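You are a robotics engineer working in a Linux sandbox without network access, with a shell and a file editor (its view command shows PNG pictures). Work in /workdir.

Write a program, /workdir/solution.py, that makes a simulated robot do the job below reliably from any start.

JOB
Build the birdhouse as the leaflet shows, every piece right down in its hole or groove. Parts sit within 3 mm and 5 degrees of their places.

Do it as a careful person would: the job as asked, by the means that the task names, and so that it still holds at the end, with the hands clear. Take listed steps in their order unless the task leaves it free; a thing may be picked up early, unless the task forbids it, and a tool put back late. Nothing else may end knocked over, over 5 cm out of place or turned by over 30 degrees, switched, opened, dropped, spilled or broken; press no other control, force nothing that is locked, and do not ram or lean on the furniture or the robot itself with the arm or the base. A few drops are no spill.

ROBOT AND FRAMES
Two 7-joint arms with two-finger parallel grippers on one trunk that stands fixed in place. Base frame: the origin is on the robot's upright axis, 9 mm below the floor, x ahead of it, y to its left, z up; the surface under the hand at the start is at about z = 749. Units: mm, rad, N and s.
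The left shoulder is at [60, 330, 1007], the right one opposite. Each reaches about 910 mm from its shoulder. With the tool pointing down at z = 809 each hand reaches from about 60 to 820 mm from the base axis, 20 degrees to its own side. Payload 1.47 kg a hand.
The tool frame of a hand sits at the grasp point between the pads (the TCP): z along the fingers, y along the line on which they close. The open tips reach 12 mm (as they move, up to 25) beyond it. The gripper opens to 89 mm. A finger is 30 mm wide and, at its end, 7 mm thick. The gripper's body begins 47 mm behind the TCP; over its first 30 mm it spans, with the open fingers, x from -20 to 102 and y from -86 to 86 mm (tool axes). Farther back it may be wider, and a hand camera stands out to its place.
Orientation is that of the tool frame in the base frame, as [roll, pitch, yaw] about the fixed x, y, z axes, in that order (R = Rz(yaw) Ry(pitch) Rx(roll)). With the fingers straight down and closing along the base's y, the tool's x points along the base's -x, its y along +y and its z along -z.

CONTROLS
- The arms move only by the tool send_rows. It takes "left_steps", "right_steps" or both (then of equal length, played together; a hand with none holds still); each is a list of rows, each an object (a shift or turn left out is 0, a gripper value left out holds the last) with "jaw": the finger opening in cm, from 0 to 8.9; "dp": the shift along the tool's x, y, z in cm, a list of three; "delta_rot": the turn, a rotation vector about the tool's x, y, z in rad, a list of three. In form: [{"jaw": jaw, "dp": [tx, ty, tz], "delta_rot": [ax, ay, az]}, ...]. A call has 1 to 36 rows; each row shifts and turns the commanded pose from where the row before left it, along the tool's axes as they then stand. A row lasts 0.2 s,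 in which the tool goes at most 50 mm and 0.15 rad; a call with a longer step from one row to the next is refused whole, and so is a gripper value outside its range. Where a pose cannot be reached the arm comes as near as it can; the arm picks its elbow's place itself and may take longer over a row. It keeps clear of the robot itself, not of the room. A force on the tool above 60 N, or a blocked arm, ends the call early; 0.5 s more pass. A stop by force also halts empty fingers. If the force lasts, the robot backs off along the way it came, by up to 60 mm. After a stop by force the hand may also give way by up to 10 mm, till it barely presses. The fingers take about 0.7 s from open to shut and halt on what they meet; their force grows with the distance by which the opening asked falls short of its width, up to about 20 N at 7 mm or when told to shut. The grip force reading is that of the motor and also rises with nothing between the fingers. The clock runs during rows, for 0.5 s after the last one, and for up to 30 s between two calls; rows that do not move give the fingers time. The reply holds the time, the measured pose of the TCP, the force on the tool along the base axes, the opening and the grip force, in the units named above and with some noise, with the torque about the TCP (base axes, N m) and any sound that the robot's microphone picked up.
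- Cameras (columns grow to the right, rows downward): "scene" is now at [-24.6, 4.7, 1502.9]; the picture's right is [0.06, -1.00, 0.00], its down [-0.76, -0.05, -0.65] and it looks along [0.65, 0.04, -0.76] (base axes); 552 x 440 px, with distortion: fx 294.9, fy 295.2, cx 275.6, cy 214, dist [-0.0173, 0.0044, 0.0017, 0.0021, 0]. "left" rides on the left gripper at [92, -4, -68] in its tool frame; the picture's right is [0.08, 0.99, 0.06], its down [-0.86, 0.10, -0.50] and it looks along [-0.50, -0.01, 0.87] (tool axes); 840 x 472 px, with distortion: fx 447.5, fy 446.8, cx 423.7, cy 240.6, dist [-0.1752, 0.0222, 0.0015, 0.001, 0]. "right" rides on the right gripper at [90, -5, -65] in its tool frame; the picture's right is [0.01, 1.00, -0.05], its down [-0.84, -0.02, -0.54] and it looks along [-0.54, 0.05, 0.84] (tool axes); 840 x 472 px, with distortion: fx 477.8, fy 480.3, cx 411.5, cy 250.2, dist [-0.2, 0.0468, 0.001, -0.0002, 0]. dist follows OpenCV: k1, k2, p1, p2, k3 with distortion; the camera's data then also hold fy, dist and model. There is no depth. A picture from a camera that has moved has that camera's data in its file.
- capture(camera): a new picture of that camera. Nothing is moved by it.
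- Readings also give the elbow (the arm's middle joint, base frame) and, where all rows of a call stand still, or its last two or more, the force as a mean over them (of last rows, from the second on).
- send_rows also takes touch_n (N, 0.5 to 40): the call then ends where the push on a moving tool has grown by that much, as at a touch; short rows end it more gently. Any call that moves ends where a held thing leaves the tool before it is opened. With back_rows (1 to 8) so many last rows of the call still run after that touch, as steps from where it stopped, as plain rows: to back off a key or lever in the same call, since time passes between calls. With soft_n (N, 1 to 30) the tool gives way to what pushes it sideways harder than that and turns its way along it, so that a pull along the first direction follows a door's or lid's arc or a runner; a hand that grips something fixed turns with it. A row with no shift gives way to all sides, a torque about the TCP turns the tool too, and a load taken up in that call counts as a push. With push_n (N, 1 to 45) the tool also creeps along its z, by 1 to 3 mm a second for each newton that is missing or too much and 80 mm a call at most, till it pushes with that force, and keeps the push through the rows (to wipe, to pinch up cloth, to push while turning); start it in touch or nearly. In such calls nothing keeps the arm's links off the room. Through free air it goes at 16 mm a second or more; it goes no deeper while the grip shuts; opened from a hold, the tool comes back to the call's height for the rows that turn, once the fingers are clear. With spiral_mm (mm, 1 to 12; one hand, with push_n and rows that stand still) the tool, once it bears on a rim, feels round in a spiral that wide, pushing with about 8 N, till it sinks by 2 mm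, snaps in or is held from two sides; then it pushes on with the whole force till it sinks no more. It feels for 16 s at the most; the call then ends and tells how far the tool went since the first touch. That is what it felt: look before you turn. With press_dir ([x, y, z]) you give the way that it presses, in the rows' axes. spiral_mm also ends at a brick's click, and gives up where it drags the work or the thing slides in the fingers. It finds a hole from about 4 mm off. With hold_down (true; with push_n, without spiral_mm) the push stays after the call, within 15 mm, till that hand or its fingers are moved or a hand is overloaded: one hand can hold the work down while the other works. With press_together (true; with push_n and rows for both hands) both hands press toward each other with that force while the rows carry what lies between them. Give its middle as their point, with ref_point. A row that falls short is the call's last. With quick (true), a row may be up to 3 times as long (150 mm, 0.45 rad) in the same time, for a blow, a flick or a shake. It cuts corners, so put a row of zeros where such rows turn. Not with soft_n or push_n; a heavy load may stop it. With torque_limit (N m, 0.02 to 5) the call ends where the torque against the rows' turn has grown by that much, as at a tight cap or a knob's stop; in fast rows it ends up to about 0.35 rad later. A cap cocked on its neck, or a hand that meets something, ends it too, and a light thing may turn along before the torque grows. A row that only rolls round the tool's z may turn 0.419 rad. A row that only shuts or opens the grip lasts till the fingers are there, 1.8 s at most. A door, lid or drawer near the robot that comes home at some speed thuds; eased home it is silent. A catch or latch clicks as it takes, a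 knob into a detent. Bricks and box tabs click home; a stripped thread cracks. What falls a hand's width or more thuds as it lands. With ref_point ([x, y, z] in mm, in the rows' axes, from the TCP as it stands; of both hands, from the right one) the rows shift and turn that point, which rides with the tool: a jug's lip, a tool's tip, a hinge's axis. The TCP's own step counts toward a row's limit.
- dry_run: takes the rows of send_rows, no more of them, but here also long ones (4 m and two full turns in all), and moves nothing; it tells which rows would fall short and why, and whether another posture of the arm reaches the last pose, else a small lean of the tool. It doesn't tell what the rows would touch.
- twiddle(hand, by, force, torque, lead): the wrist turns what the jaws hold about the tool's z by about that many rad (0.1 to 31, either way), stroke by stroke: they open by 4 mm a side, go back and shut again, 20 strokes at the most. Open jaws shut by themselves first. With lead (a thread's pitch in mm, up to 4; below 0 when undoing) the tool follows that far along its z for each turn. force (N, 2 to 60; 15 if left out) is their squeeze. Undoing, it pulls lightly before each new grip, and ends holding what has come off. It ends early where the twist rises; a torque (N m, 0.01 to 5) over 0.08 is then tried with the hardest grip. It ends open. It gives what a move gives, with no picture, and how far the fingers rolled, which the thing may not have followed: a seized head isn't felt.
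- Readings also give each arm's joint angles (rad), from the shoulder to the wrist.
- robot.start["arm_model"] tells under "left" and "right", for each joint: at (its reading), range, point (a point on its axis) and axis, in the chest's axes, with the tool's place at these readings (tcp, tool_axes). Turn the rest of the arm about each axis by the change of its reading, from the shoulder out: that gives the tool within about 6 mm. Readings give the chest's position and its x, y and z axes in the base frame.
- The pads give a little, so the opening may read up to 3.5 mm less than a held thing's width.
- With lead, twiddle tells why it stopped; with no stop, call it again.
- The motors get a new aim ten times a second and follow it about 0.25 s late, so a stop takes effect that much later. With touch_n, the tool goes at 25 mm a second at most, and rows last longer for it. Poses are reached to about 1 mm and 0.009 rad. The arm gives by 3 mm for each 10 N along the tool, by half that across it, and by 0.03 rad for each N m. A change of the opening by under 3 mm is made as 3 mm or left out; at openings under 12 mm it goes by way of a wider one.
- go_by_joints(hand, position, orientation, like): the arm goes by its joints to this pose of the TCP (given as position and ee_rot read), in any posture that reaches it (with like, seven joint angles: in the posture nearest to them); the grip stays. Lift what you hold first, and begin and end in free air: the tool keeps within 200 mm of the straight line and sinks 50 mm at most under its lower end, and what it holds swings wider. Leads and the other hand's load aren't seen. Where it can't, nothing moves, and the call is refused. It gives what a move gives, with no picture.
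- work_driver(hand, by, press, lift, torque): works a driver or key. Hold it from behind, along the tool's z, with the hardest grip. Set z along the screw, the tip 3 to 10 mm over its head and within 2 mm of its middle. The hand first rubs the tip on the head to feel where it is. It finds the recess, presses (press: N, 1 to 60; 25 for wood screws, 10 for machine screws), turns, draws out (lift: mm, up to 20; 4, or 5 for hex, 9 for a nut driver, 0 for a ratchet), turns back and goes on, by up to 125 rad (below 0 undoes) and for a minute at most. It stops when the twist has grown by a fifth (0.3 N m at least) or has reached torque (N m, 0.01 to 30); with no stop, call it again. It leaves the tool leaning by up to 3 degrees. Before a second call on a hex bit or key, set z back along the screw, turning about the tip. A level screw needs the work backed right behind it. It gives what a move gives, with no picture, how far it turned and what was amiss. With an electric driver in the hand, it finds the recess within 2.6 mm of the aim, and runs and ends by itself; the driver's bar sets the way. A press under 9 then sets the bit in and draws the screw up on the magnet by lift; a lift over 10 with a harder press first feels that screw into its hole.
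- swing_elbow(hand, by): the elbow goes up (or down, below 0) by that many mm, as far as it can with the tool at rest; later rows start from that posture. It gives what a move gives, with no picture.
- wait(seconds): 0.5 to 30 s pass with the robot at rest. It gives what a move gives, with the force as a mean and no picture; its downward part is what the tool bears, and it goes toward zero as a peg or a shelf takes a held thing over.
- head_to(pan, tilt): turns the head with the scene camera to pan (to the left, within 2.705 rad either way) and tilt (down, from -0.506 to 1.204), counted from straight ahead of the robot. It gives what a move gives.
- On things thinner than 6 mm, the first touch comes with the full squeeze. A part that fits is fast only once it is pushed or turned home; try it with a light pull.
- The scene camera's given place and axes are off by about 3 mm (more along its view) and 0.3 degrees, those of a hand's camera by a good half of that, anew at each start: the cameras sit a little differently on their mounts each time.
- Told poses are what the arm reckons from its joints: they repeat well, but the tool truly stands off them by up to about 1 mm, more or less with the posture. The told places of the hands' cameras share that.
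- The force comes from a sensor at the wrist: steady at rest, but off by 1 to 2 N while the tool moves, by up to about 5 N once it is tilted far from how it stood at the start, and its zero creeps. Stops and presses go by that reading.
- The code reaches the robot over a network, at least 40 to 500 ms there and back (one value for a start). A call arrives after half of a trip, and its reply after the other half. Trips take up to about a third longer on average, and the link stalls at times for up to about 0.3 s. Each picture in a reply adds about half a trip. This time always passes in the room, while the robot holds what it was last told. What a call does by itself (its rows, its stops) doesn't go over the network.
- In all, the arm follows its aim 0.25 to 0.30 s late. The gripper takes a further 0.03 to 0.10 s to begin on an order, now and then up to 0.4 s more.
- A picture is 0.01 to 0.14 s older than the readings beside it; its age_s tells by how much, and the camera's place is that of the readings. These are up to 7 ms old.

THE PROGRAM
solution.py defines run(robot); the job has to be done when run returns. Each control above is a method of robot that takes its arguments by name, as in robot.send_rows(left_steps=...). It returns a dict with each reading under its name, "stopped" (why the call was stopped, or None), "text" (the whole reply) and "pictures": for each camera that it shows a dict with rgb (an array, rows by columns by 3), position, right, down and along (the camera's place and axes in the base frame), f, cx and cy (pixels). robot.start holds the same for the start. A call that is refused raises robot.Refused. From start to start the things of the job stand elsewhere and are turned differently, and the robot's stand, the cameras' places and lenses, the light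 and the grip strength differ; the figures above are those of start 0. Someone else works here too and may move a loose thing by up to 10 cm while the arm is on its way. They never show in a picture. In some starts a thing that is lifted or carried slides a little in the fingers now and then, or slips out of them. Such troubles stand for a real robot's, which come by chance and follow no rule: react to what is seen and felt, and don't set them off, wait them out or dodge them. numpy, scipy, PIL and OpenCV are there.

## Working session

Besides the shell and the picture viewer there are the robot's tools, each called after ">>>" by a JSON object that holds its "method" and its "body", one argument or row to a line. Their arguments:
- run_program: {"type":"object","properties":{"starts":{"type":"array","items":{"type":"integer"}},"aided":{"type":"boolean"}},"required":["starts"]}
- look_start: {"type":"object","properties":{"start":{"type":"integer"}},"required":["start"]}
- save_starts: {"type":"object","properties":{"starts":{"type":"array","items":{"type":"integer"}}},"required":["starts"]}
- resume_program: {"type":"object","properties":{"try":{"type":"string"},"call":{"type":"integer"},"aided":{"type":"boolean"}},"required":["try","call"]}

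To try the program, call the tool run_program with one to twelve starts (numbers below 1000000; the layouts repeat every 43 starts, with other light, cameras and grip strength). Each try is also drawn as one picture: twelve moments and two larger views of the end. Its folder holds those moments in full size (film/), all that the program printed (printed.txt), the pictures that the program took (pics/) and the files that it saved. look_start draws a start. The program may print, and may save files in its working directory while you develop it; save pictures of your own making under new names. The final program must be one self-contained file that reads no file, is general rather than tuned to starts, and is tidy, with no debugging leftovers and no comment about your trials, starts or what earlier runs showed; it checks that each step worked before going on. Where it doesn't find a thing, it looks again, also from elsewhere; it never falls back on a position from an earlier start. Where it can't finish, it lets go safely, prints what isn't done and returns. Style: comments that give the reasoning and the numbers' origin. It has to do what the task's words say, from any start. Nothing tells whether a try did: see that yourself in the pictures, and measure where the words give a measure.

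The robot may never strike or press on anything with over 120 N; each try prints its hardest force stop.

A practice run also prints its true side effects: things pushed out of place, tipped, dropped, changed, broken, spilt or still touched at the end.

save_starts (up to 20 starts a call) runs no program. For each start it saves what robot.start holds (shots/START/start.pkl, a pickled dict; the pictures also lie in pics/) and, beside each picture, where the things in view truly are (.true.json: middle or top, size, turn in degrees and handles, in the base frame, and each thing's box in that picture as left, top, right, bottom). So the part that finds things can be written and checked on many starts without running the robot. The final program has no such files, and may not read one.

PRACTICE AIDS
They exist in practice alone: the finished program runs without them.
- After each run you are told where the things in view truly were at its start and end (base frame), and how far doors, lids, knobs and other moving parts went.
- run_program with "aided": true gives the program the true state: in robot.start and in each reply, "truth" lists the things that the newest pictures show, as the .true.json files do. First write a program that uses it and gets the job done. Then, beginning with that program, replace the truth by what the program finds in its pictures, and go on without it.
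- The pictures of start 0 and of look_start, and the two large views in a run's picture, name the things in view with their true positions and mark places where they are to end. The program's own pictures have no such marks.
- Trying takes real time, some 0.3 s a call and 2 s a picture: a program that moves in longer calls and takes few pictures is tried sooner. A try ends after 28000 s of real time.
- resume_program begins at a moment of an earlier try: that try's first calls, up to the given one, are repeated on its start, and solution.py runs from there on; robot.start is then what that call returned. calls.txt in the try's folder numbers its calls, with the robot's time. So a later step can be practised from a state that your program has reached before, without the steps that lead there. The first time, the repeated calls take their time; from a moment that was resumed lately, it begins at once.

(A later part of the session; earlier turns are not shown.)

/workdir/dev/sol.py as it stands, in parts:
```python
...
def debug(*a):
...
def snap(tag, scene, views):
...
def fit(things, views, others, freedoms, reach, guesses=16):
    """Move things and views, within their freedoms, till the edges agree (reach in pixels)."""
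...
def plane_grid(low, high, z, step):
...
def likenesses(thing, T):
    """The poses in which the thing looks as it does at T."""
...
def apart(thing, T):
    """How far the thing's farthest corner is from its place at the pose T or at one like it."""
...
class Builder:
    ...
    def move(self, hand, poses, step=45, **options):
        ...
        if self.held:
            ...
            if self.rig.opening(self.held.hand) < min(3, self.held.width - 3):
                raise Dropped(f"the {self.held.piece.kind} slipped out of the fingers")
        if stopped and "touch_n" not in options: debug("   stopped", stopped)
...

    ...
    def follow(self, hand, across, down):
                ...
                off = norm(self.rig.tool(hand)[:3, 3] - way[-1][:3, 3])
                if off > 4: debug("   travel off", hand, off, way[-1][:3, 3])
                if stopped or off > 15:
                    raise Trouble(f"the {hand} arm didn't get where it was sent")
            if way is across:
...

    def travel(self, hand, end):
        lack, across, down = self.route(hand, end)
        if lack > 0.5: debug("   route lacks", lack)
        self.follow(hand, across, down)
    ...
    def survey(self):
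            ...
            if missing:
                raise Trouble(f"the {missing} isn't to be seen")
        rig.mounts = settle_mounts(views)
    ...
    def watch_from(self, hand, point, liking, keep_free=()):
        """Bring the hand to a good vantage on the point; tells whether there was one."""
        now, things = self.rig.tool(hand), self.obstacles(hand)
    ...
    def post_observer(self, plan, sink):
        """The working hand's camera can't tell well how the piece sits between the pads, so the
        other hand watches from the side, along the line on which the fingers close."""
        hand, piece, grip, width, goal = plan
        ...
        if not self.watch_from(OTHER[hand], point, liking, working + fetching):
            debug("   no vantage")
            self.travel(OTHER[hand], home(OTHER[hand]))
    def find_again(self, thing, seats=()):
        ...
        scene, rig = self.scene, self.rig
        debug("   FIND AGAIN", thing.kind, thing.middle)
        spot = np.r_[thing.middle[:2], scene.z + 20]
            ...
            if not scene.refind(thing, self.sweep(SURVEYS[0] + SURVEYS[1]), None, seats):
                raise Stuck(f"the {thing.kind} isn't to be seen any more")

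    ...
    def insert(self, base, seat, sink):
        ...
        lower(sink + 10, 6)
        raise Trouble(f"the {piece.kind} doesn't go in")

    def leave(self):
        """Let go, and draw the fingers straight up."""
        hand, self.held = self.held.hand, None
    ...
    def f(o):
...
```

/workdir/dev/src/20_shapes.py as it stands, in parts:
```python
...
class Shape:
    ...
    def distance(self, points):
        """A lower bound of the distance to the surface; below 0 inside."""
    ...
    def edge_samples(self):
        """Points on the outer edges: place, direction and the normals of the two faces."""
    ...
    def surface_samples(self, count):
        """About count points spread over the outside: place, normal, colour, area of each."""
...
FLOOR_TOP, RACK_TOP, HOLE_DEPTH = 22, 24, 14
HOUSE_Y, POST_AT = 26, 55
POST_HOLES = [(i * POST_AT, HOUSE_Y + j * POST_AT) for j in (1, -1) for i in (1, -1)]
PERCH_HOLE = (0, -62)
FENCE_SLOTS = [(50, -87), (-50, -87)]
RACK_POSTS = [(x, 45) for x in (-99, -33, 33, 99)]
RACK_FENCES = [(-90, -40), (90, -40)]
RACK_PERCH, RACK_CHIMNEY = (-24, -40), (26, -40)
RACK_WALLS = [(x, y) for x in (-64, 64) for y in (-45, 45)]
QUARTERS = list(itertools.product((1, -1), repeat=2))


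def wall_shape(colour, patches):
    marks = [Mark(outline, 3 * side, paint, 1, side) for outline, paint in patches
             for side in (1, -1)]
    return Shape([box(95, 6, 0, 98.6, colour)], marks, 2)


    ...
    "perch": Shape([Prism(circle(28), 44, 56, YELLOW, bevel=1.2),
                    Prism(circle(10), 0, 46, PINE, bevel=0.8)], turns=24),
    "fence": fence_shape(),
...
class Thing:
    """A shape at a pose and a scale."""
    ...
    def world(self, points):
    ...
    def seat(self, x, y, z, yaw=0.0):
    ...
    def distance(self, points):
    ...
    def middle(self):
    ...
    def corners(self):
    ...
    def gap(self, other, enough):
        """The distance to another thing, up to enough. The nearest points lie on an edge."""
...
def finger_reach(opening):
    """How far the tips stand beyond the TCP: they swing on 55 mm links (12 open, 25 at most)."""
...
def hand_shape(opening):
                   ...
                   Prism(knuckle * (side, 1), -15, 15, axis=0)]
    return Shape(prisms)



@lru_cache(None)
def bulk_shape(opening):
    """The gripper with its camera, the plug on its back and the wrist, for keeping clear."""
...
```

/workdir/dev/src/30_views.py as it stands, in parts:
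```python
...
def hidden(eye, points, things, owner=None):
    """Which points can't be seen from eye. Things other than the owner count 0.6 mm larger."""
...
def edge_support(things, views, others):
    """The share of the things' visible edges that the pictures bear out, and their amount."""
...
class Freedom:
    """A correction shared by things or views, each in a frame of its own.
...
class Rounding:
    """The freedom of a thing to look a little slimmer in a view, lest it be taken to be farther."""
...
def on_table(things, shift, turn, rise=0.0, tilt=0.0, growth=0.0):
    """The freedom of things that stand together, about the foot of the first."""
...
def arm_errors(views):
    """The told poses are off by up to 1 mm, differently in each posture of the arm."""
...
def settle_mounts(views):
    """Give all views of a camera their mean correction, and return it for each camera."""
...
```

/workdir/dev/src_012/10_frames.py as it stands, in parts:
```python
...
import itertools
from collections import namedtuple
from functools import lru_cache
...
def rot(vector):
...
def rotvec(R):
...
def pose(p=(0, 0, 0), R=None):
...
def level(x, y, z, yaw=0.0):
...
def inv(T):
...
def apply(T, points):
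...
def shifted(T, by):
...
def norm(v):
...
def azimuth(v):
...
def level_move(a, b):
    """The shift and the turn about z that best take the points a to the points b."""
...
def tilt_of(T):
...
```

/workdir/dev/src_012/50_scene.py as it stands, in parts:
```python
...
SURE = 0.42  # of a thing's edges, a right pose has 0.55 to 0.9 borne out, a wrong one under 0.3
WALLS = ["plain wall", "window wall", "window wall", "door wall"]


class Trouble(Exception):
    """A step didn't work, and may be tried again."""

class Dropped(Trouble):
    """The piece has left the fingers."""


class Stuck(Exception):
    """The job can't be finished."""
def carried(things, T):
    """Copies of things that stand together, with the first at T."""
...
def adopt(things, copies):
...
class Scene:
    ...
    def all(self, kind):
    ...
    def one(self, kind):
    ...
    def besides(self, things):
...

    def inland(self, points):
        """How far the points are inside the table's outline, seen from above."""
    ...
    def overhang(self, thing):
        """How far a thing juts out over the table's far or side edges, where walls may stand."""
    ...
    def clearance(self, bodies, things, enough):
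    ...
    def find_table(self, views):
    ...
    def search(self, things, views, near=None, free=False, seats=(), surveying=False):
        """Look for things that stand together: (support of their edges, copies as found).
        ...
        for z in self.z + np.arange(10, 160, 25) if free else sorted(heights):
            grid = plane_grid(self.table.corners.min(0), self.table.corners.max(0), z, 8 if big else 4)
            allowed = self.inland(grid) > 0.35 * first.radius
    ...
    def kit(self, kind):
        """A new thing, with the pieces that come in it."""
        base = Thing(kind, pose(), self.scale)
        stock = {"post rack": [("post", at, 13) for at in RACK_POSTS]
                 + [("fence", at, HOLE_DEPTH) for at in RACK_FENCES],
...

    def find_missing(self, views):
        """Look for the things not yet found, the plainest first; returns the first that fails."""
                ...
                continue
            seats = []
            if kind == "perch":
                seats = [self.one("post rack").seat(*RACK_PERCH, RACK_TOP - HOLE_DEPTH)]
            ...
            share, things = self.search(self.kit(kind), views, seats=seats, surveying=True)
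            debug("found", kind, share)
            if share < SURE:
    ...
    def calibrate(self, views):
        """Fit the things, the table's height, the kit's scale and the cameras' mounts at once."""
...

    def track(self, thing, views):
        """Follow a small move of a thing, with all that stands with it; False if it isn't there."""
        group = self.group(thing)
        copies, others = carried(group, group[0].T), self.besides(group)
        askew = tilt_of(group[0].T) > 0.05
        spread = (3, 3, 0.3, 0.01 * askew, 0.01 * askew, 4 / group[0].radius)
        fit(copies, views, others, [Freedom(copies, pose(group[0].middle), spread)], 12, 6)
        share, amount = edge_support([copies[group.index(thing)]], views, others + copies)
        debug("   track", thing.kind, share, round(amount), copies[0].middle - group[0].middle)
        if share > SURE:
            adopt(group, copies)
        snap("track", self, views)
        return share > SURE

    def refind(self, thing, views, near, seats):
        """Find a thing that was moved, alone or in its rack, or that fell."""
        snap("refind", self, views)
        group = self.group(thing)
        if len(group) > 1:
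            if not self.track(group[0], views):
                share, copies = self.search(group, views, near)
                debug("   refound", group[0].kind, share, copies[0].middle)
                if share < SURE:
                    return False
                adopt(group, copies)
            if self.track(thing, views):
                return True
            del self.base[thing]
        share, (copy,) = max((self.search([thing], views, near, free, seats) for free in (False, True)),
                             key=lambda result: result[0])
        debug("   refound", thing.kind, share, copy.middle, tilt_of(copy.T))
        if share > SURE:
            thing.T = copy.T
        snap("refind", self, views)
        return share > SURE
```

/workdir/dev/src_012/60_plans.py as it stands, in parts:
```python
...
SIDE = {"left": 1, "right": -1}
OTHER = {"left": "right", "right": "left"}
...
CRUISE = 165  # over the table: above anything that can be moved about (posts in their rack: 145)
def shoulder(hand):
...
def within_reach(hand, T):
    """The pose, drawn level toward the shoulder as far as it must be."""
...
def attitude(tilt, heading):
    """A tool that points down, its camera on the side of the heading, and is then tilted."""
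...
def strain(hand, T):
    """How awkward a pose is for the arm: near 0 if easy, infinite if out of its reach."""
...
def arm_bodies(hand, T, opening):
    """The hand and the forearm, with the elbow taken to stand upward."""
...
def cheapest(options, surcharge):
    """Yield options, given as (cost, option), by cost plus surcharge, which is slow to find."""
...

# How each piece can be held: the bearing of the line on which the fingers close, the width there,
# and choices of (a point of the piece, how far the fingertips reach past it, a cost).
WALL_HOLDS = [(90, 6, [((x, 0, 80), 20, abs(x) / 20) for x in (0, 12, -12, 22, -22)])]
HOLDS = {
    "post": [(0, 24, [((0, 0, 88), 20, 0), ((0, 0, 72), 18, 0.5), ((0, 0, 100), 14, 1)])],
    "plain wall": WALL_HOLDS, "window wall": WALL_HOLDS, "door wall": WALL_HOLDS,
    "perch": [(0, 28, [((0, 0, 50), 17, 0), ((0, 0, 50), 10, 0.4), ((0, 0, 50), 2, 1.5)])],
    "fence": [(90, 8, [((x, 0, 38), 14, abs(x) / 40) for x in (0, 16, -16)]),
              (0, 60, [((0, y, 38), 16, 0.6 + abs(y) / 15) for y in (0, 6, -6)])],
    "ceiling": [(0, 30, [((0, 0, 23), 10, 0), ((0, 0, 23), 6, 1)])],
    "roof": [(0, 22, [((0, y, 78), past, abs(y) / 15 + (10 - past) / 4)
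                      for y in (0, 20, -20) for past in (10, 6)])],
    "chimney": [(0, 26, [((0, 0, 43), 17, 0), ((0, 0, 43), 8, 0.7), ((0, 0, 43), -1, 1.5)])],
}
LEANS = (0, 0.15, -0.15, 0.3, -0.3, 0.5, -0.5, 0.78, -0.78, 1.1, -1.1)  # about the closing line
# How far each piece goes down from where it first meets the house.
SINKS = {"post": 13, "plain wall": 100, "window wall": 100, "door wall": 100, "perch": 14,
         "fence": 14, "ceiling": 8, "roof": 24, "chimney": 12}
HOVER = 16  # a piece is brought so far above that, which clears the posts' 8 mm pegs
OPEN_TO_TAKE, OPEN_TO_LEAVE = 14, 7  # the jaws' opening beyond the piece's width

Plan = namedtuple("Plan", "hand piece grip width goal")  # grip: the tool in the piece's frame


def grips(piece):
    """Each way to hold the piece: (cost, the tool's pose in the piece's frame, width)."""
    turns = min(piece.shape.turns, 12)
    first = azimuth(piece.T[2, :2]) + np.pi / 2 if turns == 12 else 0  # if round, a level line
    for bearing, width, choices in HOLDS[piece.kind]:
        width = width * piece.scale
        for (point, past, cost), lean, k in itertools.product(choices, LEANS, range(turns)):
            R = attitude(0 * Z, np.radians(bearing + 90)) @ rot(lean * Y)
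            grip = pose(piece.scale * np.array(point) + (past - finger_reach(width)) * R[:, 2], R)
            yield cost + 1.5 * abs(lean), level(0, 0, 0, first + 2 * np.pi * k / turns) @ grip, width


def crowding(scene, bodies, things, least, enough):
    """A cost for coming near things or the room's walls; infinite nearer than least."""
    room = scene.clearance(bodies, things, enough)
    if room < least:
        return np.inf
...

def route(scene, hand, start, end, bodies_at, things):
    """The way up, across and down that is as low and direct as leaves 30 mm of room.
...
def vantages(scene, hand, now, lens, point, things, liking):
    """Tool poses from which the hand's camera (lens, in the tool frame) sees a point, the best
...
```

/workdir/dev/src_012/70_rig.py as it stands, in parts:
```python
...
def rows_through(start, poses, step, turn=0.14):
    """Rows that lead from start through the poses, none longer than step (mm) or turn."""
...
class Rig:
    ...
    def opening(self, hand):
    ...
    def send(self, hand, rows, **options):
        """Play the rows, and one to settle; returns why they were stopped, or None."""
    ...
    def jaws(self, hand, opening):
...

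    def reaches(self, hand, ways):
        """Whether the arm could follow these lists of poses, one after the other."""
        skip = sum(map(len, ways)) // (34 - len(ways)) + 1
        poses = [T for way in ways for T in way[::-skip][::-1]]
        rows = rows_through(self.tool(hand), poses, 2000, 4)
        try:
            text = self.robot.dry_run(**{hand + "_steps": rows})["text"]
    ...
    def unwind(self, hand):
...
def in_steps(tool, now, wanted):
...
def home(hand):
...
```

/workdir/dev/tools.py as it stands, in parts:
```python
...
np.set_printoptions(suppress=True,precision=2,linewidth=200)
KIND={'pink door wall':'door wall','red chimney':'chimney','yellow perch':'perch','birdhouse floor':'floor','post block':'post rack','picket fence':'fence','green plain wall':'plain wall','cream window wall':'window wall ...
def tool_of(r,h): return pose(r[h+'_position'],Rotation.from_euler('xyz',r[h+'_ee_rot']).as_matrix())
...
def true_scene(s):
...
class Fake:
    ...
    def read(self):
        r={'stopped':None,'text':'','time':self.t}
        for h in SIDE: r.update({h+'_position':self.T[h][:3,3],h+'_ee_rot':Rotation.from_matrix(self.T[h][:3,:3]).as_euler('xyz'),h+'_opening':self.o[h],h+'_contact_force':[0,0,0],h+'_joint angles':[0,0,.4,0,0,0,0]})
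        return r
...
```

```bash
cd /workdir/dev; python - <<'E'
p='src/60_plans.py';s=open(p).read()
a=s.index('# How each piece can be held');b=s.index('def route(')
s=s[:a]+'''# How each piece can be held: the bearing of the line on which the fingers close, the width there,
# a cost, the points to hold it at and how far the fingertips may reach past them, the best first.
WALL_HOLDS = [(90, 6, 0, [(x, 0, 80) for x in (0, 12, -12, 24, -24)], (20, 8))]
HOLDS = {
    "post": [(0, 24, 0, [(0, 0, z) for z in (88, 76, 100, 60)], (20, 9, 2))],
    "plain wall": WALL_HOLDS, "window wall": WALL_HOLDS, "door wall": WALL_HOLDS,
    "perch": [(0, 28, 0, [(0, 0, 50)], (17, 10, 3)), (0, 10, 3, [(0, 0, 20)], (8, 2))],
    "fence": [(90, 8, 0, [(x, 0, 38) for x in (0, 16, -16, 24, -24)], (14, 8, 3)),
              (0, 60, 0.6, [(0, y, 38) for y in (0, 6, -6, 10, -10)], (16, 8, 1, -6))],
    "ceiling": [(0, 30, 0, [(0, 0, 23)], (10, 5))],
    "roof": [(0, 22, 0, [(0, y, 78) for y in (0, 20, -20)], (10, 5))],
    "chimney": [(0, 26, 0, [(0, 0, 43)], (17, 9, 2)), (0, 22, 3, [(0, 0, 22)], (8, 1))],
}
# Leans of the tool against the piece, about the closing line; those over 1 are for fallen pieces.
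LEANS = [0] + [side * lean for lean in (0.15, 0.3, 0.5, 0.65, 0.8, 1.05, 1.3, 1.57, 1.9, 2.3)
               for side in (1, -1)]
HOVER = 16  # a piece is brought so far above where it goes in, which clears the posts' 8 mm pegs
OPEN_TO_TAKE, OPEN_TO_LEAVE = 14, 7  # the jaws' opening beyond the piece's width
SLOT_PLAY = 0.07  # rad: a wall has 1 mm of play in its 14 mm deep slot

Plan = namedtuple("Plan", "cost grip source target")
NO_PLAN = Plan(np.inf, None, None, None)


class Grip:
    """T is the tool's pose in the piece's frame. Grips of one style differ only by a shift."""

    def __init__(self, hand, T, width, style):
        self.hand, self.T, self.width, self.style = hand, T, width, style

    def at(self, T):
        return Grip(self.hand, T, self.width, self.style)

    def bodies(self, T, play):
        """The arm, with the piece at T and the jaws play wider than it."""
        return arm_bodies(self.hand, T @ self.T, self.width + play)


@lru_cache(None)
def grips(kind, scale):
    """Each way to hold a piece by which the pads alone touch it: (cost, grip)."""
    piece, found = Thing(kind, pose(), scale), []
    for bearing, width, extra, points, pasts in HOLDS[kind]:
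        width = width * scale
        for point, past, lean in itertools.product(np.array(points), pasts, LEANS):
            R = attitude(0 * Z, np.radians(bearing + 90)) @ rot(lean * Y)
            T = pose(scale * point + (past - finger_reach(width)) * R[:, 2], R)
            if Thing("hand", T, shape=bulk_shape(round(width + 4))).gap(piece, 2) > 1.2:
                cost = extra + norm(point - points[0]) / 25 + (pasts[0] - past) / 10
                found += [(cost + 1.5 * min(abs(lean), 1.05),
                           Grip(hand, T, width, (hand, width, lean))) for hand in SIDE]
    return found


def crowding(scene, bodies, things, least, enough):
    """A cost for coming near things or the room's walls; infinite nearer than least."""
    room = scene.clearance(bodies, things, enough)
    if room < least:
        return np.inf
    return 3 * (least / room - least / enough) + max(0, scene.overhang(bodies[0])) / 10


class Stand:
    """A pose in which a piece is taken or left. It moves with its base; sink is how far the piece
    is down in its hole there, and play how much wider than it the jaws are opened."""

    def __init__(self, piece, base, T, sink, play, cost):
        self.piece, self.base, self.seat = piece, base, inv(base.T) @ T
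        self.sink, self.play, self.cost = sink, play, cost
        self.top = piece.at(T).corners[:, 2].max()

    @property
    def T(self):
        return self.base.T @ self.seat


class Station:
    """A choice of stands."""

    def __init__(self, scene, stands):
        self.scene, self.stands, self.known = scene, stands, {}

    def best(self, grip):
        """The stand that suits the grip best: (cost, stand)."""
        def awkwardness(stand):
            tool = stand.T @ grip.T
            if tool[2, 2] > -0.4:
                return np.inf
            # The way must be upright till the piece is out of its hole, or the fingers over it.
            tips = apply(tool, finger_reach(grip.width) * Z)[2]
            lift = max(stand.sink + HOVER, stand.top + 3 - tips)
            return stand.cost + strain(grip.hand, shifted(tool, lift * Z))

        def closeness(stand):
            bodies = grip.bodies(stand.T, stand.play)
            bodies.append(bodies[0].at(shifted(bodies[0].T, 15 * Z)))
            return crowding(self.scene, bodies, self.scene.besides([stand.piece]), 1.8, 25)

        if grip not in self.known:
            options = [(awkwardness(stand), stand) for stand in self.stands]
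            self.known[grip] = next(cheapest(options, closeness), (np.inf, None))
        return self.known[grip]


def taking(scene, pieces, parked=None):
    """The station for taking one of the pieces from where it is, or from a stand."""
    stands = []
    for piece in pieces:
        base = piece.at(parked.T) if parked else piece
        sink = parked.sink if parked else HOLE_DEPTH * (piece in scene.base)
        ways = [(0, OPEN_TO_TAKE, 0), (0, OPEN_TO_LEAVE, 1.5)]
        if piece.kind in WALLS:  # tipped in its slot by the closing jaws, it is 25 mm nearer
            ways += [(k * SLOT_PLAY, OPEN_TO_TAKE + 200 * abs(k) * SLOT_PLAY, 2 * k * k)
                     for k in (1, -1, 1.5, -1.5)]
        spin = azimuth(base.T[2, :2]) if piece.kind == "perch" else 0  # gives a level diameter
        stands += [Stand(piece, base, T @ pose(R=rot(tip * X)), sink, play, cost)
                   for T in likenesses(piece, base.T @ level(0, 0, 0, spin))
                   for tip, play, cost in ways]
    return Station(scene, stands)


def leaving(scene, piece, base, T, sink, cost=0.0):
    """The station for leaving the piece on a base, at the pose T or one like it."""
    return Station(scene, [Stand(piece, base, like, sink, OPEN_TO_LEAVE, cost)
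                           for like in likenesses(piece, T)])


def parkings(scene, piece):
    """The stations at which the piece can be set aside: in its rack, or on the table."""
    stations = [leaving(scene, piece, rack, T, HOLE_DEPTH) for rack, T in scene.free_seats(piece)]
    if piece.kind in WALLS:  # it might fall flat, and is too wide for the jaws then
        return stations
    grid = scene.grid(scene.z + 5, 20).reshape(-1, 3)
    room = np.min([scene.inland(grid)] + [t.distance(grid) for t in scene.besides([piece])], 0)
    far = np.max([norm((grid - shoulder(hand))[:, :2]) for hand in SIDE], 0)
    costs = 30 / np.maximum(room - piece.radius, 1) + far / 500
    rests = scene.rests(piece)
    rests = rests[:1] + sorted(rests[1:], key=lambda T: piece.at(T).middle[2])[:piece.radius < 90]
    for _ in range(4):
        spot, cost = grid[costs.argmin()], costs.min()
        costs[norm(grid - spot) < 100] = np.inf
        for rest in rests * int(cost < 6):
            turns = piece.shape.turns if tilt_of(rest) < 0.1 else 1
            centred = shifted(rest, -piece.at(rest).middle * (1, 1, 0))
            stations += [leaving(scene, piece, scene.table, level(*spot[:2], 0, yaw) @ centred, 0,
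                                 cost) for yaw in np.arange(0, 2 * np.pi / turns - 0.01, np.pi / 6)]
    return stations


def direct(source, target, failures):
    """The best plan from one station to another; failures counts the failed tries by style."""
    def surcharge(grip):
        first, second = sorted((target, source), key=lambda station: grip not in station.known)
        cost = first.best(grip)[0]
        return cost + second.best(grip)[0] if cost < np.inf else cost

    piece = source.stands[0].piece
    options = [(cost + 1.5 * failures[grip.style], grip)
               for cost, grip in grips(piece.kind, piece.scale)]
    for cost, grip in cheapest(options, surcharge):
        return Plan(cost, grip, source.best(grip)[1], target.best(grip)[1])
    return NO_PLAN


def detour(source, target, failures):
    """The best plan to set a piece aside, so that another grip or the other hand can go on."""
    piece = source.stands[0].piece
    for _, grip in grips(piece.kind, piece.scale):  # known beforehand, these rule most grips out
        source.best(grip), target.best(grip)
    stations = parkings(source.scene, piece)
    upright = [station for station in stations if tilt_of(station.stands[0].T) < 0.1]

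    def onward(plan):
        parked = taking(target.scene, [plan.source.piece], plan.target)
        cost = direct(parked, target, failures).cost
        if cost == np.inf and min(tilt_of(plan.source.T), tilt_of(plan.target.T)) > 1:
            cost = 10 + min(direct(parked, station, failures).cost for station in upright[::3])
        return cost

    firsts = sorted((direct(source, station, failures) for station in stations),
                    key=lambda plan: plan.cost)
    totals = (plan._replace(cost=plan.cost + onward(plan)) for plan in firsts if plan.grip)
    return min(itertools.islice((plan for plan in totals if plan.cost < np.inf), 14),
               key=lambda plan: plan.cost, default=NO_PLAN)


'''+s[b:]
open(p,'w').write(s)

p='src/20_shapes.py';s=open(p).read()
s=s.replace("turns=24","turns=20")
s=s.replace('''RACK_POSTS = [(x, 45) for x in (-99, -33, 33, 99)]
RACK_FENCES = [(-90, -40), (90, -40)]
RACK_PERCH, RACK_CHIMNEY = (-24, -40), (26, -40)
RACK_WALLS = [(x, y) for x in (-64, 64) for y in (-45, 45)]
''','''RACK_PERCH, RACK_CHIMNEY = (-24, -40), (26, -40)
WALLS = ["plain wall", "window wall", "window wall", "door wall"]
# For each piece that has one: its rack, how deep it stands in it, and where.
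RACKS = {"post": ("post rack", 13, [(x, 45) for x in (-99, -33, 33, 99)]),
         "fence": ("post rack", HOLE_DEPTH, [(-90, -40), (90, -40)]),
         "perch": ("post rack", HOLE_DEPTH, [RACK_PERCH]),
         "chimney": ("post rack", 12, [RACK_CHIMNEY]),
         **{kind: ("wall rack", HOLE_DEPTH, [(x, y) for x in (-64, 64) for y in (-45, 45)])
            for kind in WALLS}}
''').replace("    return Shape(prisms)\n\n\n\n","    return Shape(prisms)\n\n\n")
open(p,'w').write(s)

p='src/10_frames.py';s=open(p).read()
s=s.replace("from collections import namedtuple","from collections import Counter, namedtuple")
open(p,'w').write(s)

p='src/50_scene.py';s=open(p).read()
s=s.replace('''WALLS = ["plain wall", "window wall", "window wall", "door wall"]
''','''LIKELY = 0.33  # enough for a thing that is looked for only where it is expected
''')
s=s.replace('''class Dropped(Trouble):
    """The piece has left the fingers."""
''','''class Lost(Trouble):
    """A thing has to be looked for again."""

    def __init__(self, thing, why):
        super().__init__(f"the {thing.kind} {why}")
        self.thing = thing
''')
s=s.replace('''    def inland(self''','''    def with_things(self, things):
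        other = Scene()
        vars(other).update(vars(self), things=things)
        return other

    def free_seats(self, piece):
        """The places for the piece in its rack that no other piece takes up: (rack, pose)."""
        if piece.kind not in RACKS:
            return []
        name, depth, places = RACKS[piece.kind]
        rack = self.one(name)
        seats = [rack.seat(*at, RACK_TOP - depth) for at in places]
        return [(rack, T) for T in seats
                if all(piece.at(T).gap(t, 2) > 1 for t in self.besides([piece, rack]))]

    def grid(self, z, step):
        return plane_grid(self.table.corners.min(0), self.table.corners.max(0), z, step)

    def inland(self''')
s=s.replace("plane_grid(self.table.corners.min(0), self.table.corners.max(0), z, 8 if big else 4)","self.grid(z, 8 if big else 4)")
a=s.index('        stock = {"post rack"');b=s.index('    def find_missing')
s=s[:a]+'''        stock = {"post rack": ["post", "fence"], "wall rack": ["plain wall"]}.get(kind, [])
        return [base] + [Thing(name, base.seat(*at, RACK_TOP - RACKS[name][1]), self.scale)
                         for name in stock for at in RACKS[name][2]]

'''+s[b:]
a=s.index('            seats = []\n');b=s.index('            debug("found"')
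s=s[:a]+'''            things = self.kit(kind)
            seats = [T for _, T in self.free_seats(things[0])]
            share, things = self.search(things, views, seats=seats, surveying=True)
'''+s[b:]
a=s.index('    def track(self')
s=s[:a]+'''    def track(self, thing, views):
        """Follow a small move of a thing, with all that stands with it; False if it is gone."""
        group = self.group(thing)
        copies, others = carried(group, group[0].T), self.besides(group)
        if edge_support([thing], views, self.things)[1] < 20:  # too little of it is in sight
            debug("   track", thing.kind, "unseen")
            return True
        askew = tilt_of(group[0].T) > 0.05
        spread = (3, 3, 0.3, 0.01 * askew, 0.01 * askew, 4 / group[0].radius)
        fit(copies, views, others, [Freedom(copies, pose(group[0].middle), spread)], 12, 6)
        share = min(edge_support(some, views, others + copies)[0]
                    for some in (copies, [copies[group.index(thing)]]))
        debug("   track", thing.kind, share, copies[0].middle - group[0].middle)
        if share > LIKELY:
            adopt(group, copies)
        snap("track", self, views)
        return share > LIKELY

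    def refind(self, thing, views, near, goal):
        """Find a thing that was moved or that fell, perhaps into its goal; and likewise whatever
        else in the views has been moved."""
        snap("refind", self, views)
        for base in self.besides(list(self.base) + [thing] * (thing.kind in HOLDS)):
            if not self.track(base, views):
                share, copies = self.search(self.group(base), views,
                                            near if base is thing else (base.middle, 160))
                debug("   refound", base.kind, share, copies[0].middle)
                if share > SURE:
                    adopt(self.group(base), copies)
                elif thing in self.group(base):
                    return False
        if thing.kind not in HOLDS or thing in self.base and self.track(thing, views):
            return True
        self.base.pop(thing, None)
        racked = self.free_seats(thing)
        seats = [T for _, T in racked] + [goal, thing.T]
        share, (copy,) = self.search([thing], views, near, False, seats)
        other, (askew,) = self.search([thing], views, near, True, seats)
        debug("   refound", thing.kind, share, copy.middle, tilt_of(copy.T), "free", other, askew.middle, tilt_of(askew.T))
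        if other > share + 0.08:  # with more freedom, a fit is always a little better
            share, copy = other, askew
        if share > SURE:
            thing.T = copy.T
            self.base.update({thing: rack for rack, T in racked if apart(thing, T) < 8})
        snap("refind", self, views)
        return share > SURE


'''
open(p,'w').write(s)

p='src/70_rig.py';s=open(p).read()
s=s.replace('''    def reaches(self, hand, ways):
        """Whether the arm could follow these lists of poses, one after the other."""
        skip = sum(map(len, ways)) // (34 - len(ways)) + 1
        poses = [T for way in ways for T in way[::-skip][::-1]]
        rows = rows_through(self.tool(hand), poses, 2000, 4)
''','''    def borne(self, hand):
        """The upward force on the tool."""
        return self.reading[hand + "_contact_force"][2]

    def feel(self, hand, force):
        """Feel for the hole with what the hand holds, and push it down once it is found."""
        down = self.tool(hand)[:3, :3].T @ -Z
        self.send(hand, [{}, {}], push_n=force, spiral_mm=6, press_dir=down.tolist())

    def reaches(self, hand, poses):
        """Whether the arm could go through these poses."""
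        rows = rows_through(self.tool(hand), poses[::-(len(poses) // 34 + 1)][::-1], 2000, 4)
''')
open(p,'w').write(s)
E
cat > src/80_job.py <<'E'
# ----------------------------------------------------------------------------------------------
# The job
# ----------------------------------------------------------------------------------------------

POST_TOP = FLOOR_TOP + 100
# The leaflet's steps 2 to 9 (step 1 is the floor itself). For each piece: how far it goes down
# from where it first meets the house, and each place of its foot on the floor (x, y, z, turn).
STEPS = {
    "post": (13, [(*at, FLOOR_TOP - 13, 0) for at in POST_HOLES]),
    "plain wall": (100, [(0, HOUSE_Y + POST_AT, FLOOR_TOP, 0)]),
    "window wall": (100, [(x, HOUSE_Y, FLOOR_TOP, np.pi / 2) for x in (POST_AT, -POST_AT)]),
    "door wall": (100, [(0, HOUSE_Y - POST_AT, FLOOR_TOP, 0)]),
    "perch": (HOLE_DEPTH, [(*PERCH_HOLE, FLOOR_TOP - HOLE_DEPTH, 0)]),
    "fence": (HOLE_DEPTH, [(*at, FLOOR_TOP - HOLE_DEPTH, 0) for at in FENCE_SLOTS]),
    "ceiling": (8, [(0, HOUSE_Y, POST_TOP, 0)]),
    "roof": (24, [(0, HOUSE_Y, POST_TOP + 9, 0)]),
    "chimney": (12, [(0, HOUSE_Y, POST_TOP + 9 + 88 - 12, 0)]),
}

# Places of the TCP (x, y to its own side, z, lean forward) whose views cover what the arms reach.
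SURVEYS = [[(360, 330, 1150, 0.52), (630, 330, 1130, 0.6), (590, 100, 1130, 0.6),
            (390, 100, 1150, 0.55)],
           [(300, 200, 1080, 0.3), (450, 400, 1060, 0.45), (720, 280, 1080, 0.5),
            (520, 60, 1050, 0.4)]]
TOUCH = 6  # N: well above the 2 N that the sensor is off while the tool moves
PUSH = 12  # N: enough for a chamfer to bend the arm by half a millimetre, and half the pads' hold
DOWN = 3.5  # mm: a piece measured lower than this is in; on a rim it is at least 7 mm too high
AWKWARD = 7  # from this cost on, two easy moves may be better than the direct one
ROUNDS = 12  # so many moves and tries for each piece


def likeliest(piece, poses, views, others, freedom):
    """Fit the piece from each pose: (support, pose) of the best. A glimpse counts for less."""
    results = [(0.0, piece.T)]
    for T in poses:
        copy = piece.at(T)
        fit([copy], views, others, [freedom(copy)] + [Rounding(copy, v) for v in views], 10, 6)
        share, amount = edge_support([copy], views, others)
        results.append(((share * amount + 0.25 * 20) / (amount + 20), copy.T))
    return max(results, key=lambda result: result[0])


class Builder:
    def __init__(self, robot):
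        self.robot, self.rig, self.scene = robot, Rig(robot), Scene()
        self.load = None  # the piece that is in a hand
        self.taken = self.grip = None  # the grip on it, as it was taken and as last seen
        self.seats = {}  # for each piece that is built in, its place in the floor's frame
        self.failures = Counter()  # the failed tries with each style of grip, in this step

    # Moving

    def loaded(self, hand):
        return self.load is not None and self.grip.hand == hand

    def mind_load(self):
        if self.load:
            piece, hand = self.load, self.grip.hand
            piece.T = self.rig.tool(hand) @ inv(self.grip.T)
            if self.rig.opening(hand) < 2:
                self.load = None
                raise Lost(piece, "slipped out of the fingers")

    def move(self, hand, poses, step=45, **options):
        stopped = self.rig.move(hand, poses, step, **options)
        if stopped and "as was asked" not in stopped: debug("   stopped", stopped)
        self.mind_load()
        return stopped

    def obstacles(self, hand):
        return self.scene.besides([self.load] * self.loaded(hand)) + self.rig.bodies(OTHER[hand])

    def route(self, hand, end):
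        def bodies_at(T):
            load = [self.load.at(T @ inv(self.grip.T))] if self.loaded(hand) else []
            return arm_bodies(hand, T, self.rig.opening(hand)) + load

        return route(self.scene, hand, self.rig.tool(hand), end, bodies_at, self.obstacles(hand))

    def cross(self, hand, poses):
        """Go through poses in free air."""
        stopped = self.move(hand, poses)
        off = inv(poses[-1]) @ self.rig.tool(hand)
        if norm(off[:3, 3]) > 4 or norm(rotvec(off)) > 0.04: debug("   travel off", hand, off[:3, 3], rotvec(off), poses[-1][:3, 3], self.rig.reading[hand + "_joint angles"])
        self.rig.unwind(hand)
        self.mind_load()
        if stopped or norm(off[:3, 3]) > 15 or norm(rotvec(off)) > 0.15:
            raise Trouble(f"the {hand} arm didn't get where it was sent")

    def descend(self, hand, poses):
        """Go down through the poses by feel; back up and False if something is in the way."""
        start = self.rig.tool(hand)
        if not self.rig.reaches(hand, poses):
            raise Trouble(f"the {hand} arm doesn't reach so far")
        if not self.move(hand, poses, 10, touch_n=TOUCH):
            return True
        debug("   TOUCHED at", self.rig.tool(hand)[:3, 3], "for", poses[-1][:3, 3])
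        passed = [T for T in poses if T[2, 3] > self.rig.tool(hand)[2, 3]]
        self.move(hand, passed[::-1] + [start], 15)
        return False

    def travel(self, hand, end):
        """Go up, across and down to a pose; False if something was felt on the way down."""
        lack, across, down = self.route(hand, end)
        if lack > 0.5: debug("   route lacks", lack)
        if lack > 15 and not self.loaded(OTHER[hand]):
            _, aside, rest = self.route(OTHER[hand], home(OTHER[hand]))
            self.cross(OTHER[hand], aside + rest)
            _, across, down = self.route(hand, end)
        self.cross(hand, across)
        return not down or self.descend(hand, down)

    # Looking

    def sweep(self, places):
        views = []
        for hand in SIDE:
            if not self.loaded(hand):
                for x, y, z, lean in places:
                    self.cross(hand, [pose((x, y * SIDE[hand], z), attitude(-lean * Y, 0))])
                    views.append(self.rig.look(hand))
                self.cross(hand, [home(hand)])
        return views + [self.rig.look("scene")]

    def watch_from(self, hand, point, liking, keep_free=()):
        """Bring the hand to a good vantage on the point; tells whether there was one."""
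        now, things = self.rig.tool(hand), self.obstacles(hand) + list(keep_free)
        found = vantages(self.scene, hand, now, self.rig.lenses[hand], point, things, liking)
        for _, T in itertools.islice(found, 10):
            if T is not now:
                lack, across, down = self.route(hand, T)
                if lack > 10 or not self.rig.reaches(hand, across + down):
                    debug("   vantage refused", lack)
                    continue
                self.cross(hand, across)
                self.move(hand, down)
            self.rig.jaws(hand, 89)
            return True
        return False

    def views_round(self, hand, point, count, earlier=()):
        """Views of a point, each turned as far as may be from the others; the hand ends at home."""
        views = []

        def alike(camera):
            turns = [norm(rotvec(inv(v.T) @ camera)) + norm(v.T[:3, 2] - camera[:3, 2])
                     for v in (*earlier, *views)]
            return 1.5 * (np.pi + 2 - min(turns, default=0))

        while len(views) < count and self.watch_from(hand, point, alike):
            views.append(self.rig.look(hand))
        self.travel(hand, home(hand))
        return views

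    def survey(self):
        rig, scene = self.rig, self.scene
        for hand in SIDE:
            rig.go_by_joints(hand, home(hand), (2.2, 0, 1.55, 0))
        rig.reading = self.robot.head_to(pan=0, tilt=0.9)
        views = self.sweep(SURVEYS[0])
        scene.find_table(views)
        if scene.find_missing(views):
            views += self.sweep(SURVEYS[1])
            missing = scene.find_missing(views)
            if missing:
                raise Stuck(f"the {missing} isn't to be seen")
        rig.mounts = settle_mounts(views)
        # Views with the cameras turned other ways tell their errors from the things' places.
        for hand in SIDE:
            views += self.views_round(hand, scene.one("floor").middle + 80 * SIDE[hand] * Y, 3,
                                      [v for v in views if v.camera == hand])
        for _ in range(3):
            scene.calibrate(views)
            rig.mounts = settle_mounts(views)
        snap("survey", scene, views)

    def post_observer(self, grip, target, source=None):
        """The working hand's camera can't tell well how the piece sits between the pads, so the
        other hand watches from the side, along the line on which the fingers close."""
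        piece, goal, hand = target.piece, target.T, OTHER[grip.hand]
        heights = (0, target.sink + HOVER, target.sink + HOVER + 60)
        needed = [body for T in (shifted(goal, up * Z) for up in heights)
                  for body in grip.bodies(T, OPEN_TO_TAKE) + [piece.at(T)]]
        if source:
            needed += grip.bodies(source.T, 0) + grip.bodies(shifted(source.T, 120 * Z), 0)
        screens = self.scene.besides([piece])
        marks = piece.at(shifted(goal, target.sink * Z)).world(piece.shape.surface_samples(60)[0])
        marks = marks[marks[:, 2] <= np.median(marks[:, 2])]

        def liking(camera):
            sideways = abs(camera[:3, 2] @ (goal @ grip.T)[:3, 1])
            return 2.5 * (1 - sideways) ** 2 + 4 * hidden(camera[:3, 3], marks, screens).mean()

        if not self.watch_from(hand, piece.at(goal).middle + 0.4 * target.sink * Z, liking, needed):
            debug("   no vantage")
            self.travel(hand, home(hand))

    def find_again(self, thing, goal):
        """Look for a thing round where it was last and at the goal; then on all the table."""
        scene = self.scene
        debug("   FIND AGAIN", thing.kind, thing.middle)
        spot = np.r_[thing.middle[:2], scene.z + 40]
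        for hand in SIDE:
            self.travel(hand, home(hand))
        views = []
        for hand in SIDE:
            if not self.loaded(hand):
                views += self.views_round(hand, spot, 3 if self.load else 2, views)
        if not scene.refind(thing, views + [self.rig.look("scene")], (spot, 220), goal):
            if not scene.refind(thing, views + self.sweep(SURVEYS[0] + SURVEYS[1]), None, goal):
                raise Stuck(f"the {thing.kind} isn't to be seen any more")

    def carriers(self, stand):
        """The built-in pieces that a piece touches at the stand, and where in the floor's frame."""
        rim = stand.piece.at(stand.seat).world(stand.piece.shape.edge_samples()[0])
        near = {t: rim[t.at(seat).distance(rim) < 2] for t, seat in self.seats.items()
                if self.scene.base[t] is stand.base}
        return {t: points for t, points in near.items() if len(points)}

    def aim(self, stand):
        """The stand's pose, as the pieces that carry it have shifted in their 0.5 mm of play."""
        carriers = self.carriers(stand)
        if not carriers:
            return stand.T
        drawn = apply(stand.base.T, np.vstack(list(carriers.values())))
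        seen = np.vstack([apply(t.T @ inv(self.seats[t]), p) for t, p in carriers.items()])
        return level_move(drawn, seen) @ stand.T

    def seen_in_fingers(self, views, lowest):
        """The load's pose: as it was taken, unless the views clearly show that it has slid."""
        piece, tool, others = self.load, views[0].tool, self.scene.besides([self.load])

        def best(poses, spread):
            poses = [T for T in poses if piece.at(T).corners[:, 2].min() > lowest - 4]
            return likeliest(piece, poses, views, others, lambda t: Freedom([t], tool, spread))

        def slid(downs, swings):
            return [shifted(tool @ pose(R=rot(swing * Y)) @ inv(self.taken.T), -down * Z)
                    for down in downs for swing in swings]

        # Flat pads leave it free only to shift in their plane and to swing about their normal.
        firm, loose = (0.8, 0.5, 0.8, 0.008, 0.02, 0.01), (2, 0.5, 2.5, 0.008, 0.05, 0.01)
        kept = best(slid([0], [0]), firm)
        moved = best(slid(range(-14, 40, 4), [0]) + [piece.T], loose)
        if max(kept[0], moved[0]) < 0.5:
            swings = (0.12, -0.12, 0.25, -0.25, 0.4, -0.4)
            moved = best(slid(range(0, 32, 6), swings) + [moved[1]], loose)
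        debug("   in fingers", kept[0], moved[0], "SLID" * int(moved[0] > kept[0] + 0.07))
        return moved[1] if moved[0] > kept[0] + 0.07 else kept[1]

    def measure(self, stand):
        """See how the load sits in the fingers, and where the things are that it goes on."""
        scene, piece, hand = self.scene, self.load, self.grip.hand
        views = [self.rig.look(hand), self.rig.look(OTHER[hand])]
        if stand.base is not scene.table:
            group = scene.group(stand.base)
            before = carried(group, group[0].T)
            # All is reckoned against the working hand, so the other has the errors of both.
            freedoms = [Freedom(views[1:], views[1].tool, (0.8, 0.8, 0.8, 0.0015, 0.0015, 0.0015)),
                        on_table(group, 2, 0.015, 1)]
            fit(group, views, scene.things, freedoms, 12, 6)
            freedoms += [on_table([t], 0.4, 0.4 / t.shape.high[0]) for t in self.carriers(stand)]
            fit(group, views, scene.things, freedoms, 5)
            share = edge_support(group, views, scene.things)[0]
            debug("   base", share, group[0].middle - before[0].middle)
            if share < SURE:
                snap("lost", scene, views)
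                adopt(group, before)
                raise Lost(stand.base, "isn't where it was")
        piece.T = self.seen_in_fingers(views, piece.at(stand.T).corners[:, 2].min())
        self.grip = self.grip.at(inv(piece.T) @ views[0].tool)
        debug("   measure slid", apply(piece.T, self.taken.T[:3, 3]) - views[0].tool[:3, 3], np.degrees(rotvec(piece.T @ self.taken.T @ inv(views[0].tool))), "err", piece.T[:3, 3] - self.aim(stand)[:3, 3], np.degrees(rotvec(piece.T @ inv(self.aim(stand)))))
        snap("measure", scene, views)

    def sits(self, stand):
        """Whether the stand's piece is seen to sit right down at it."""
        scene, piece = self.scene, stand.piece
        group, others = scene.group(stand.base), scene.besides([piece])
        views = [self.rig.look(hand) for hand in SIDE]

        def in_its_hole(thing):
            return on_table([thing], 0.5, 0.6 / thing.shape.high[0], 2, 0.02)

        for again in (False, True):
            if again:
                views = self.views_round("left", piece.middle, 1)
                views += self.views_round("right", piece.middle, 2, views)
            fit(group, views, scene.things, [on_table(group, 2, 0.015, 0.3)] + arm_errors(views), 10)
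            goal = self.aim(stand)
            share, T = likeliest(piece, [goal], views, others, in_its_hole)
            rival, raised = likeliest(piece, [shifted(goal, up * Z) for up in (4, 8, 13)], views,
                                      others, in_its_hole)
            T = raised if rival > share + 0.07 else T
            debug("   check", share, rival, T[:3, 3] - goal[:3, 3], np.degrees(rotvec(T @ inv(goal))))
            snap("check", scene, views)
            if max(share, rival) > LIKELY and T[2, 3] - goal[2, 3] < 2.8 and tilt_of(T) < 0.08:
                piece.T = level_move(piece.at(goal).corners, piece.at(T).corners) @ goal
                return True
        return False

    # Handling

    def take(self, grip, stand):
        rig, scene, hand, piece = self.rig, self.scene, grip.hand, stand.piece
        tips = grip.bodies(stand.T, 0)[0].corners[:, 2].min()

        def above(z):
            return within_reach(hand, shifted(stand.T @ grip.T, (z - tips) * Z))

        def look():
            if not scene.track(piece, [rig.look(hand)]) or apart(piece, planned) > 6:
                raise Lost(piece, "isn't where it was")

        def go_down(poses):
            if not self.descend(hand, poses):
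                self.failures[grip.style] += 1
                raise Lost(piece, "or something near it was in the fingers' way")

        planned = piece.T
        self.travel(hand, above(max(scene.z + CRUISE, stand.top + 30)))
        rig.jaws(hand, grip.width + stand.play)
        look()
        go_down([above(stand.top + 15)])
        look()
        tool = in_steps(rig.tool(hand), rig.tool(hand), stand.T @ grip.T)
        go_down([shifted(tool, round(stand.top + 2 - tips) * Z), tool])
        rig.jaws(hand, 0)
        debug("   grip", rig.opening(hand), grip.width, rig.reading[hand + "_contact_force"], "off", rig.tool(hand)[:3, 3] - (stand.T @ grip.T)[:3, 3])
        if not -3.6 < rig.opening(hand) - grip.width < 2.5:  # the pads give by up to 3.5 mm
            self.failures[grip.style] += 1
            self.leave(hand, grip.width + stand.play)
            raise Lost(piece, "wasn't gripped well")
        piece.T = stand.T
        self.load, self.taken = piece, grip.at(inv(piece.T) @ rig.tool(hand))
        self.grip = self.taken
        scene.base.pop(piece, None)
        self.move(hand, [shifted(rig.tool(hand), (stand.sink + 8) * Z)], 5)

    def insert(self, stand):
        """Put the load right down at the stand."""
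        rig, piece, hand, sink = self.rig, self.load, self.grip.hand, stand.sink

        def error():
            return piece.T[:3, 3] - self.aim(stand)[:3, 3]

        def line_up(height):
            for _ in range(3):
                tool = rig.tool(hand)
                better = in_steps(tool, piece.T, shifted(self.aim(stand), height * Z))
                if np.allclose(better[:2], tool[:2], atol=1e-3) and abs(error()[2] - height) < 2:
                    break
                self.move(hand, [better], 8)

        def lower(height, step, **options):
            return self.move(hand, [shifted(rig.tool(hand), (height - error()[2]) * Z)], step,
                             **options)

        def push_down():
            # Slowly where it may meet something. The arm gives, so the aim lies under the seat.
            for height, step in [(sink - 5, 1.5), (5, 4)] * (sink > 20) + [(-2.5, 1.5), (-6, 1)]:
                bears = error()[2] < DOWN and rig.borne(hand) > free + 2
                if not bears and error()[2] > height and lower(height, step, touch_n=PUSH):
                    break
            debug("   down", error(), rig.reading[hand + "_contact_force"], bool(rig.reading["stopped"]))
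            self.measure(stand)

        for _ in range(2):  # a load that has slid hangs lower, and may touch on the first way down
            arrived = self.travel(hand, shifted(self.aim(stand) @ self.grip.T, (sink + HOVER) * Z))
            self.measure(stand)
            if arrived:
                break
        else:
            raise Lost(stand.base, "or something on it was in the way")
        for force in (10, 16, 22):
            if (norm(rotvec(inv(self.taken.T) @ self.grip.T)) > 0.1
                    and not Station(self.scene, [stand]).best(self.grip)[1]):
                break
            if error()[2] < sink + 2:
                lower(sink + 4, 6)
            if norm(error()[:2]) > 3:
                line_up(max(error()[2], sink + 10))
            line_up(sink + 4)
            self.measure(stand)
            if error()[2] > sink + 1:
                line_up(sink + 4)
            debug("   error", error(), np.degrees(rotvec(piece.T @ inv(self.aim(stand)))))
            free = rig.borne(hand)
            push_down()
            if error()[2] > DOWN and sink:
                rig.feel(hand, force)
                self.mind_load()
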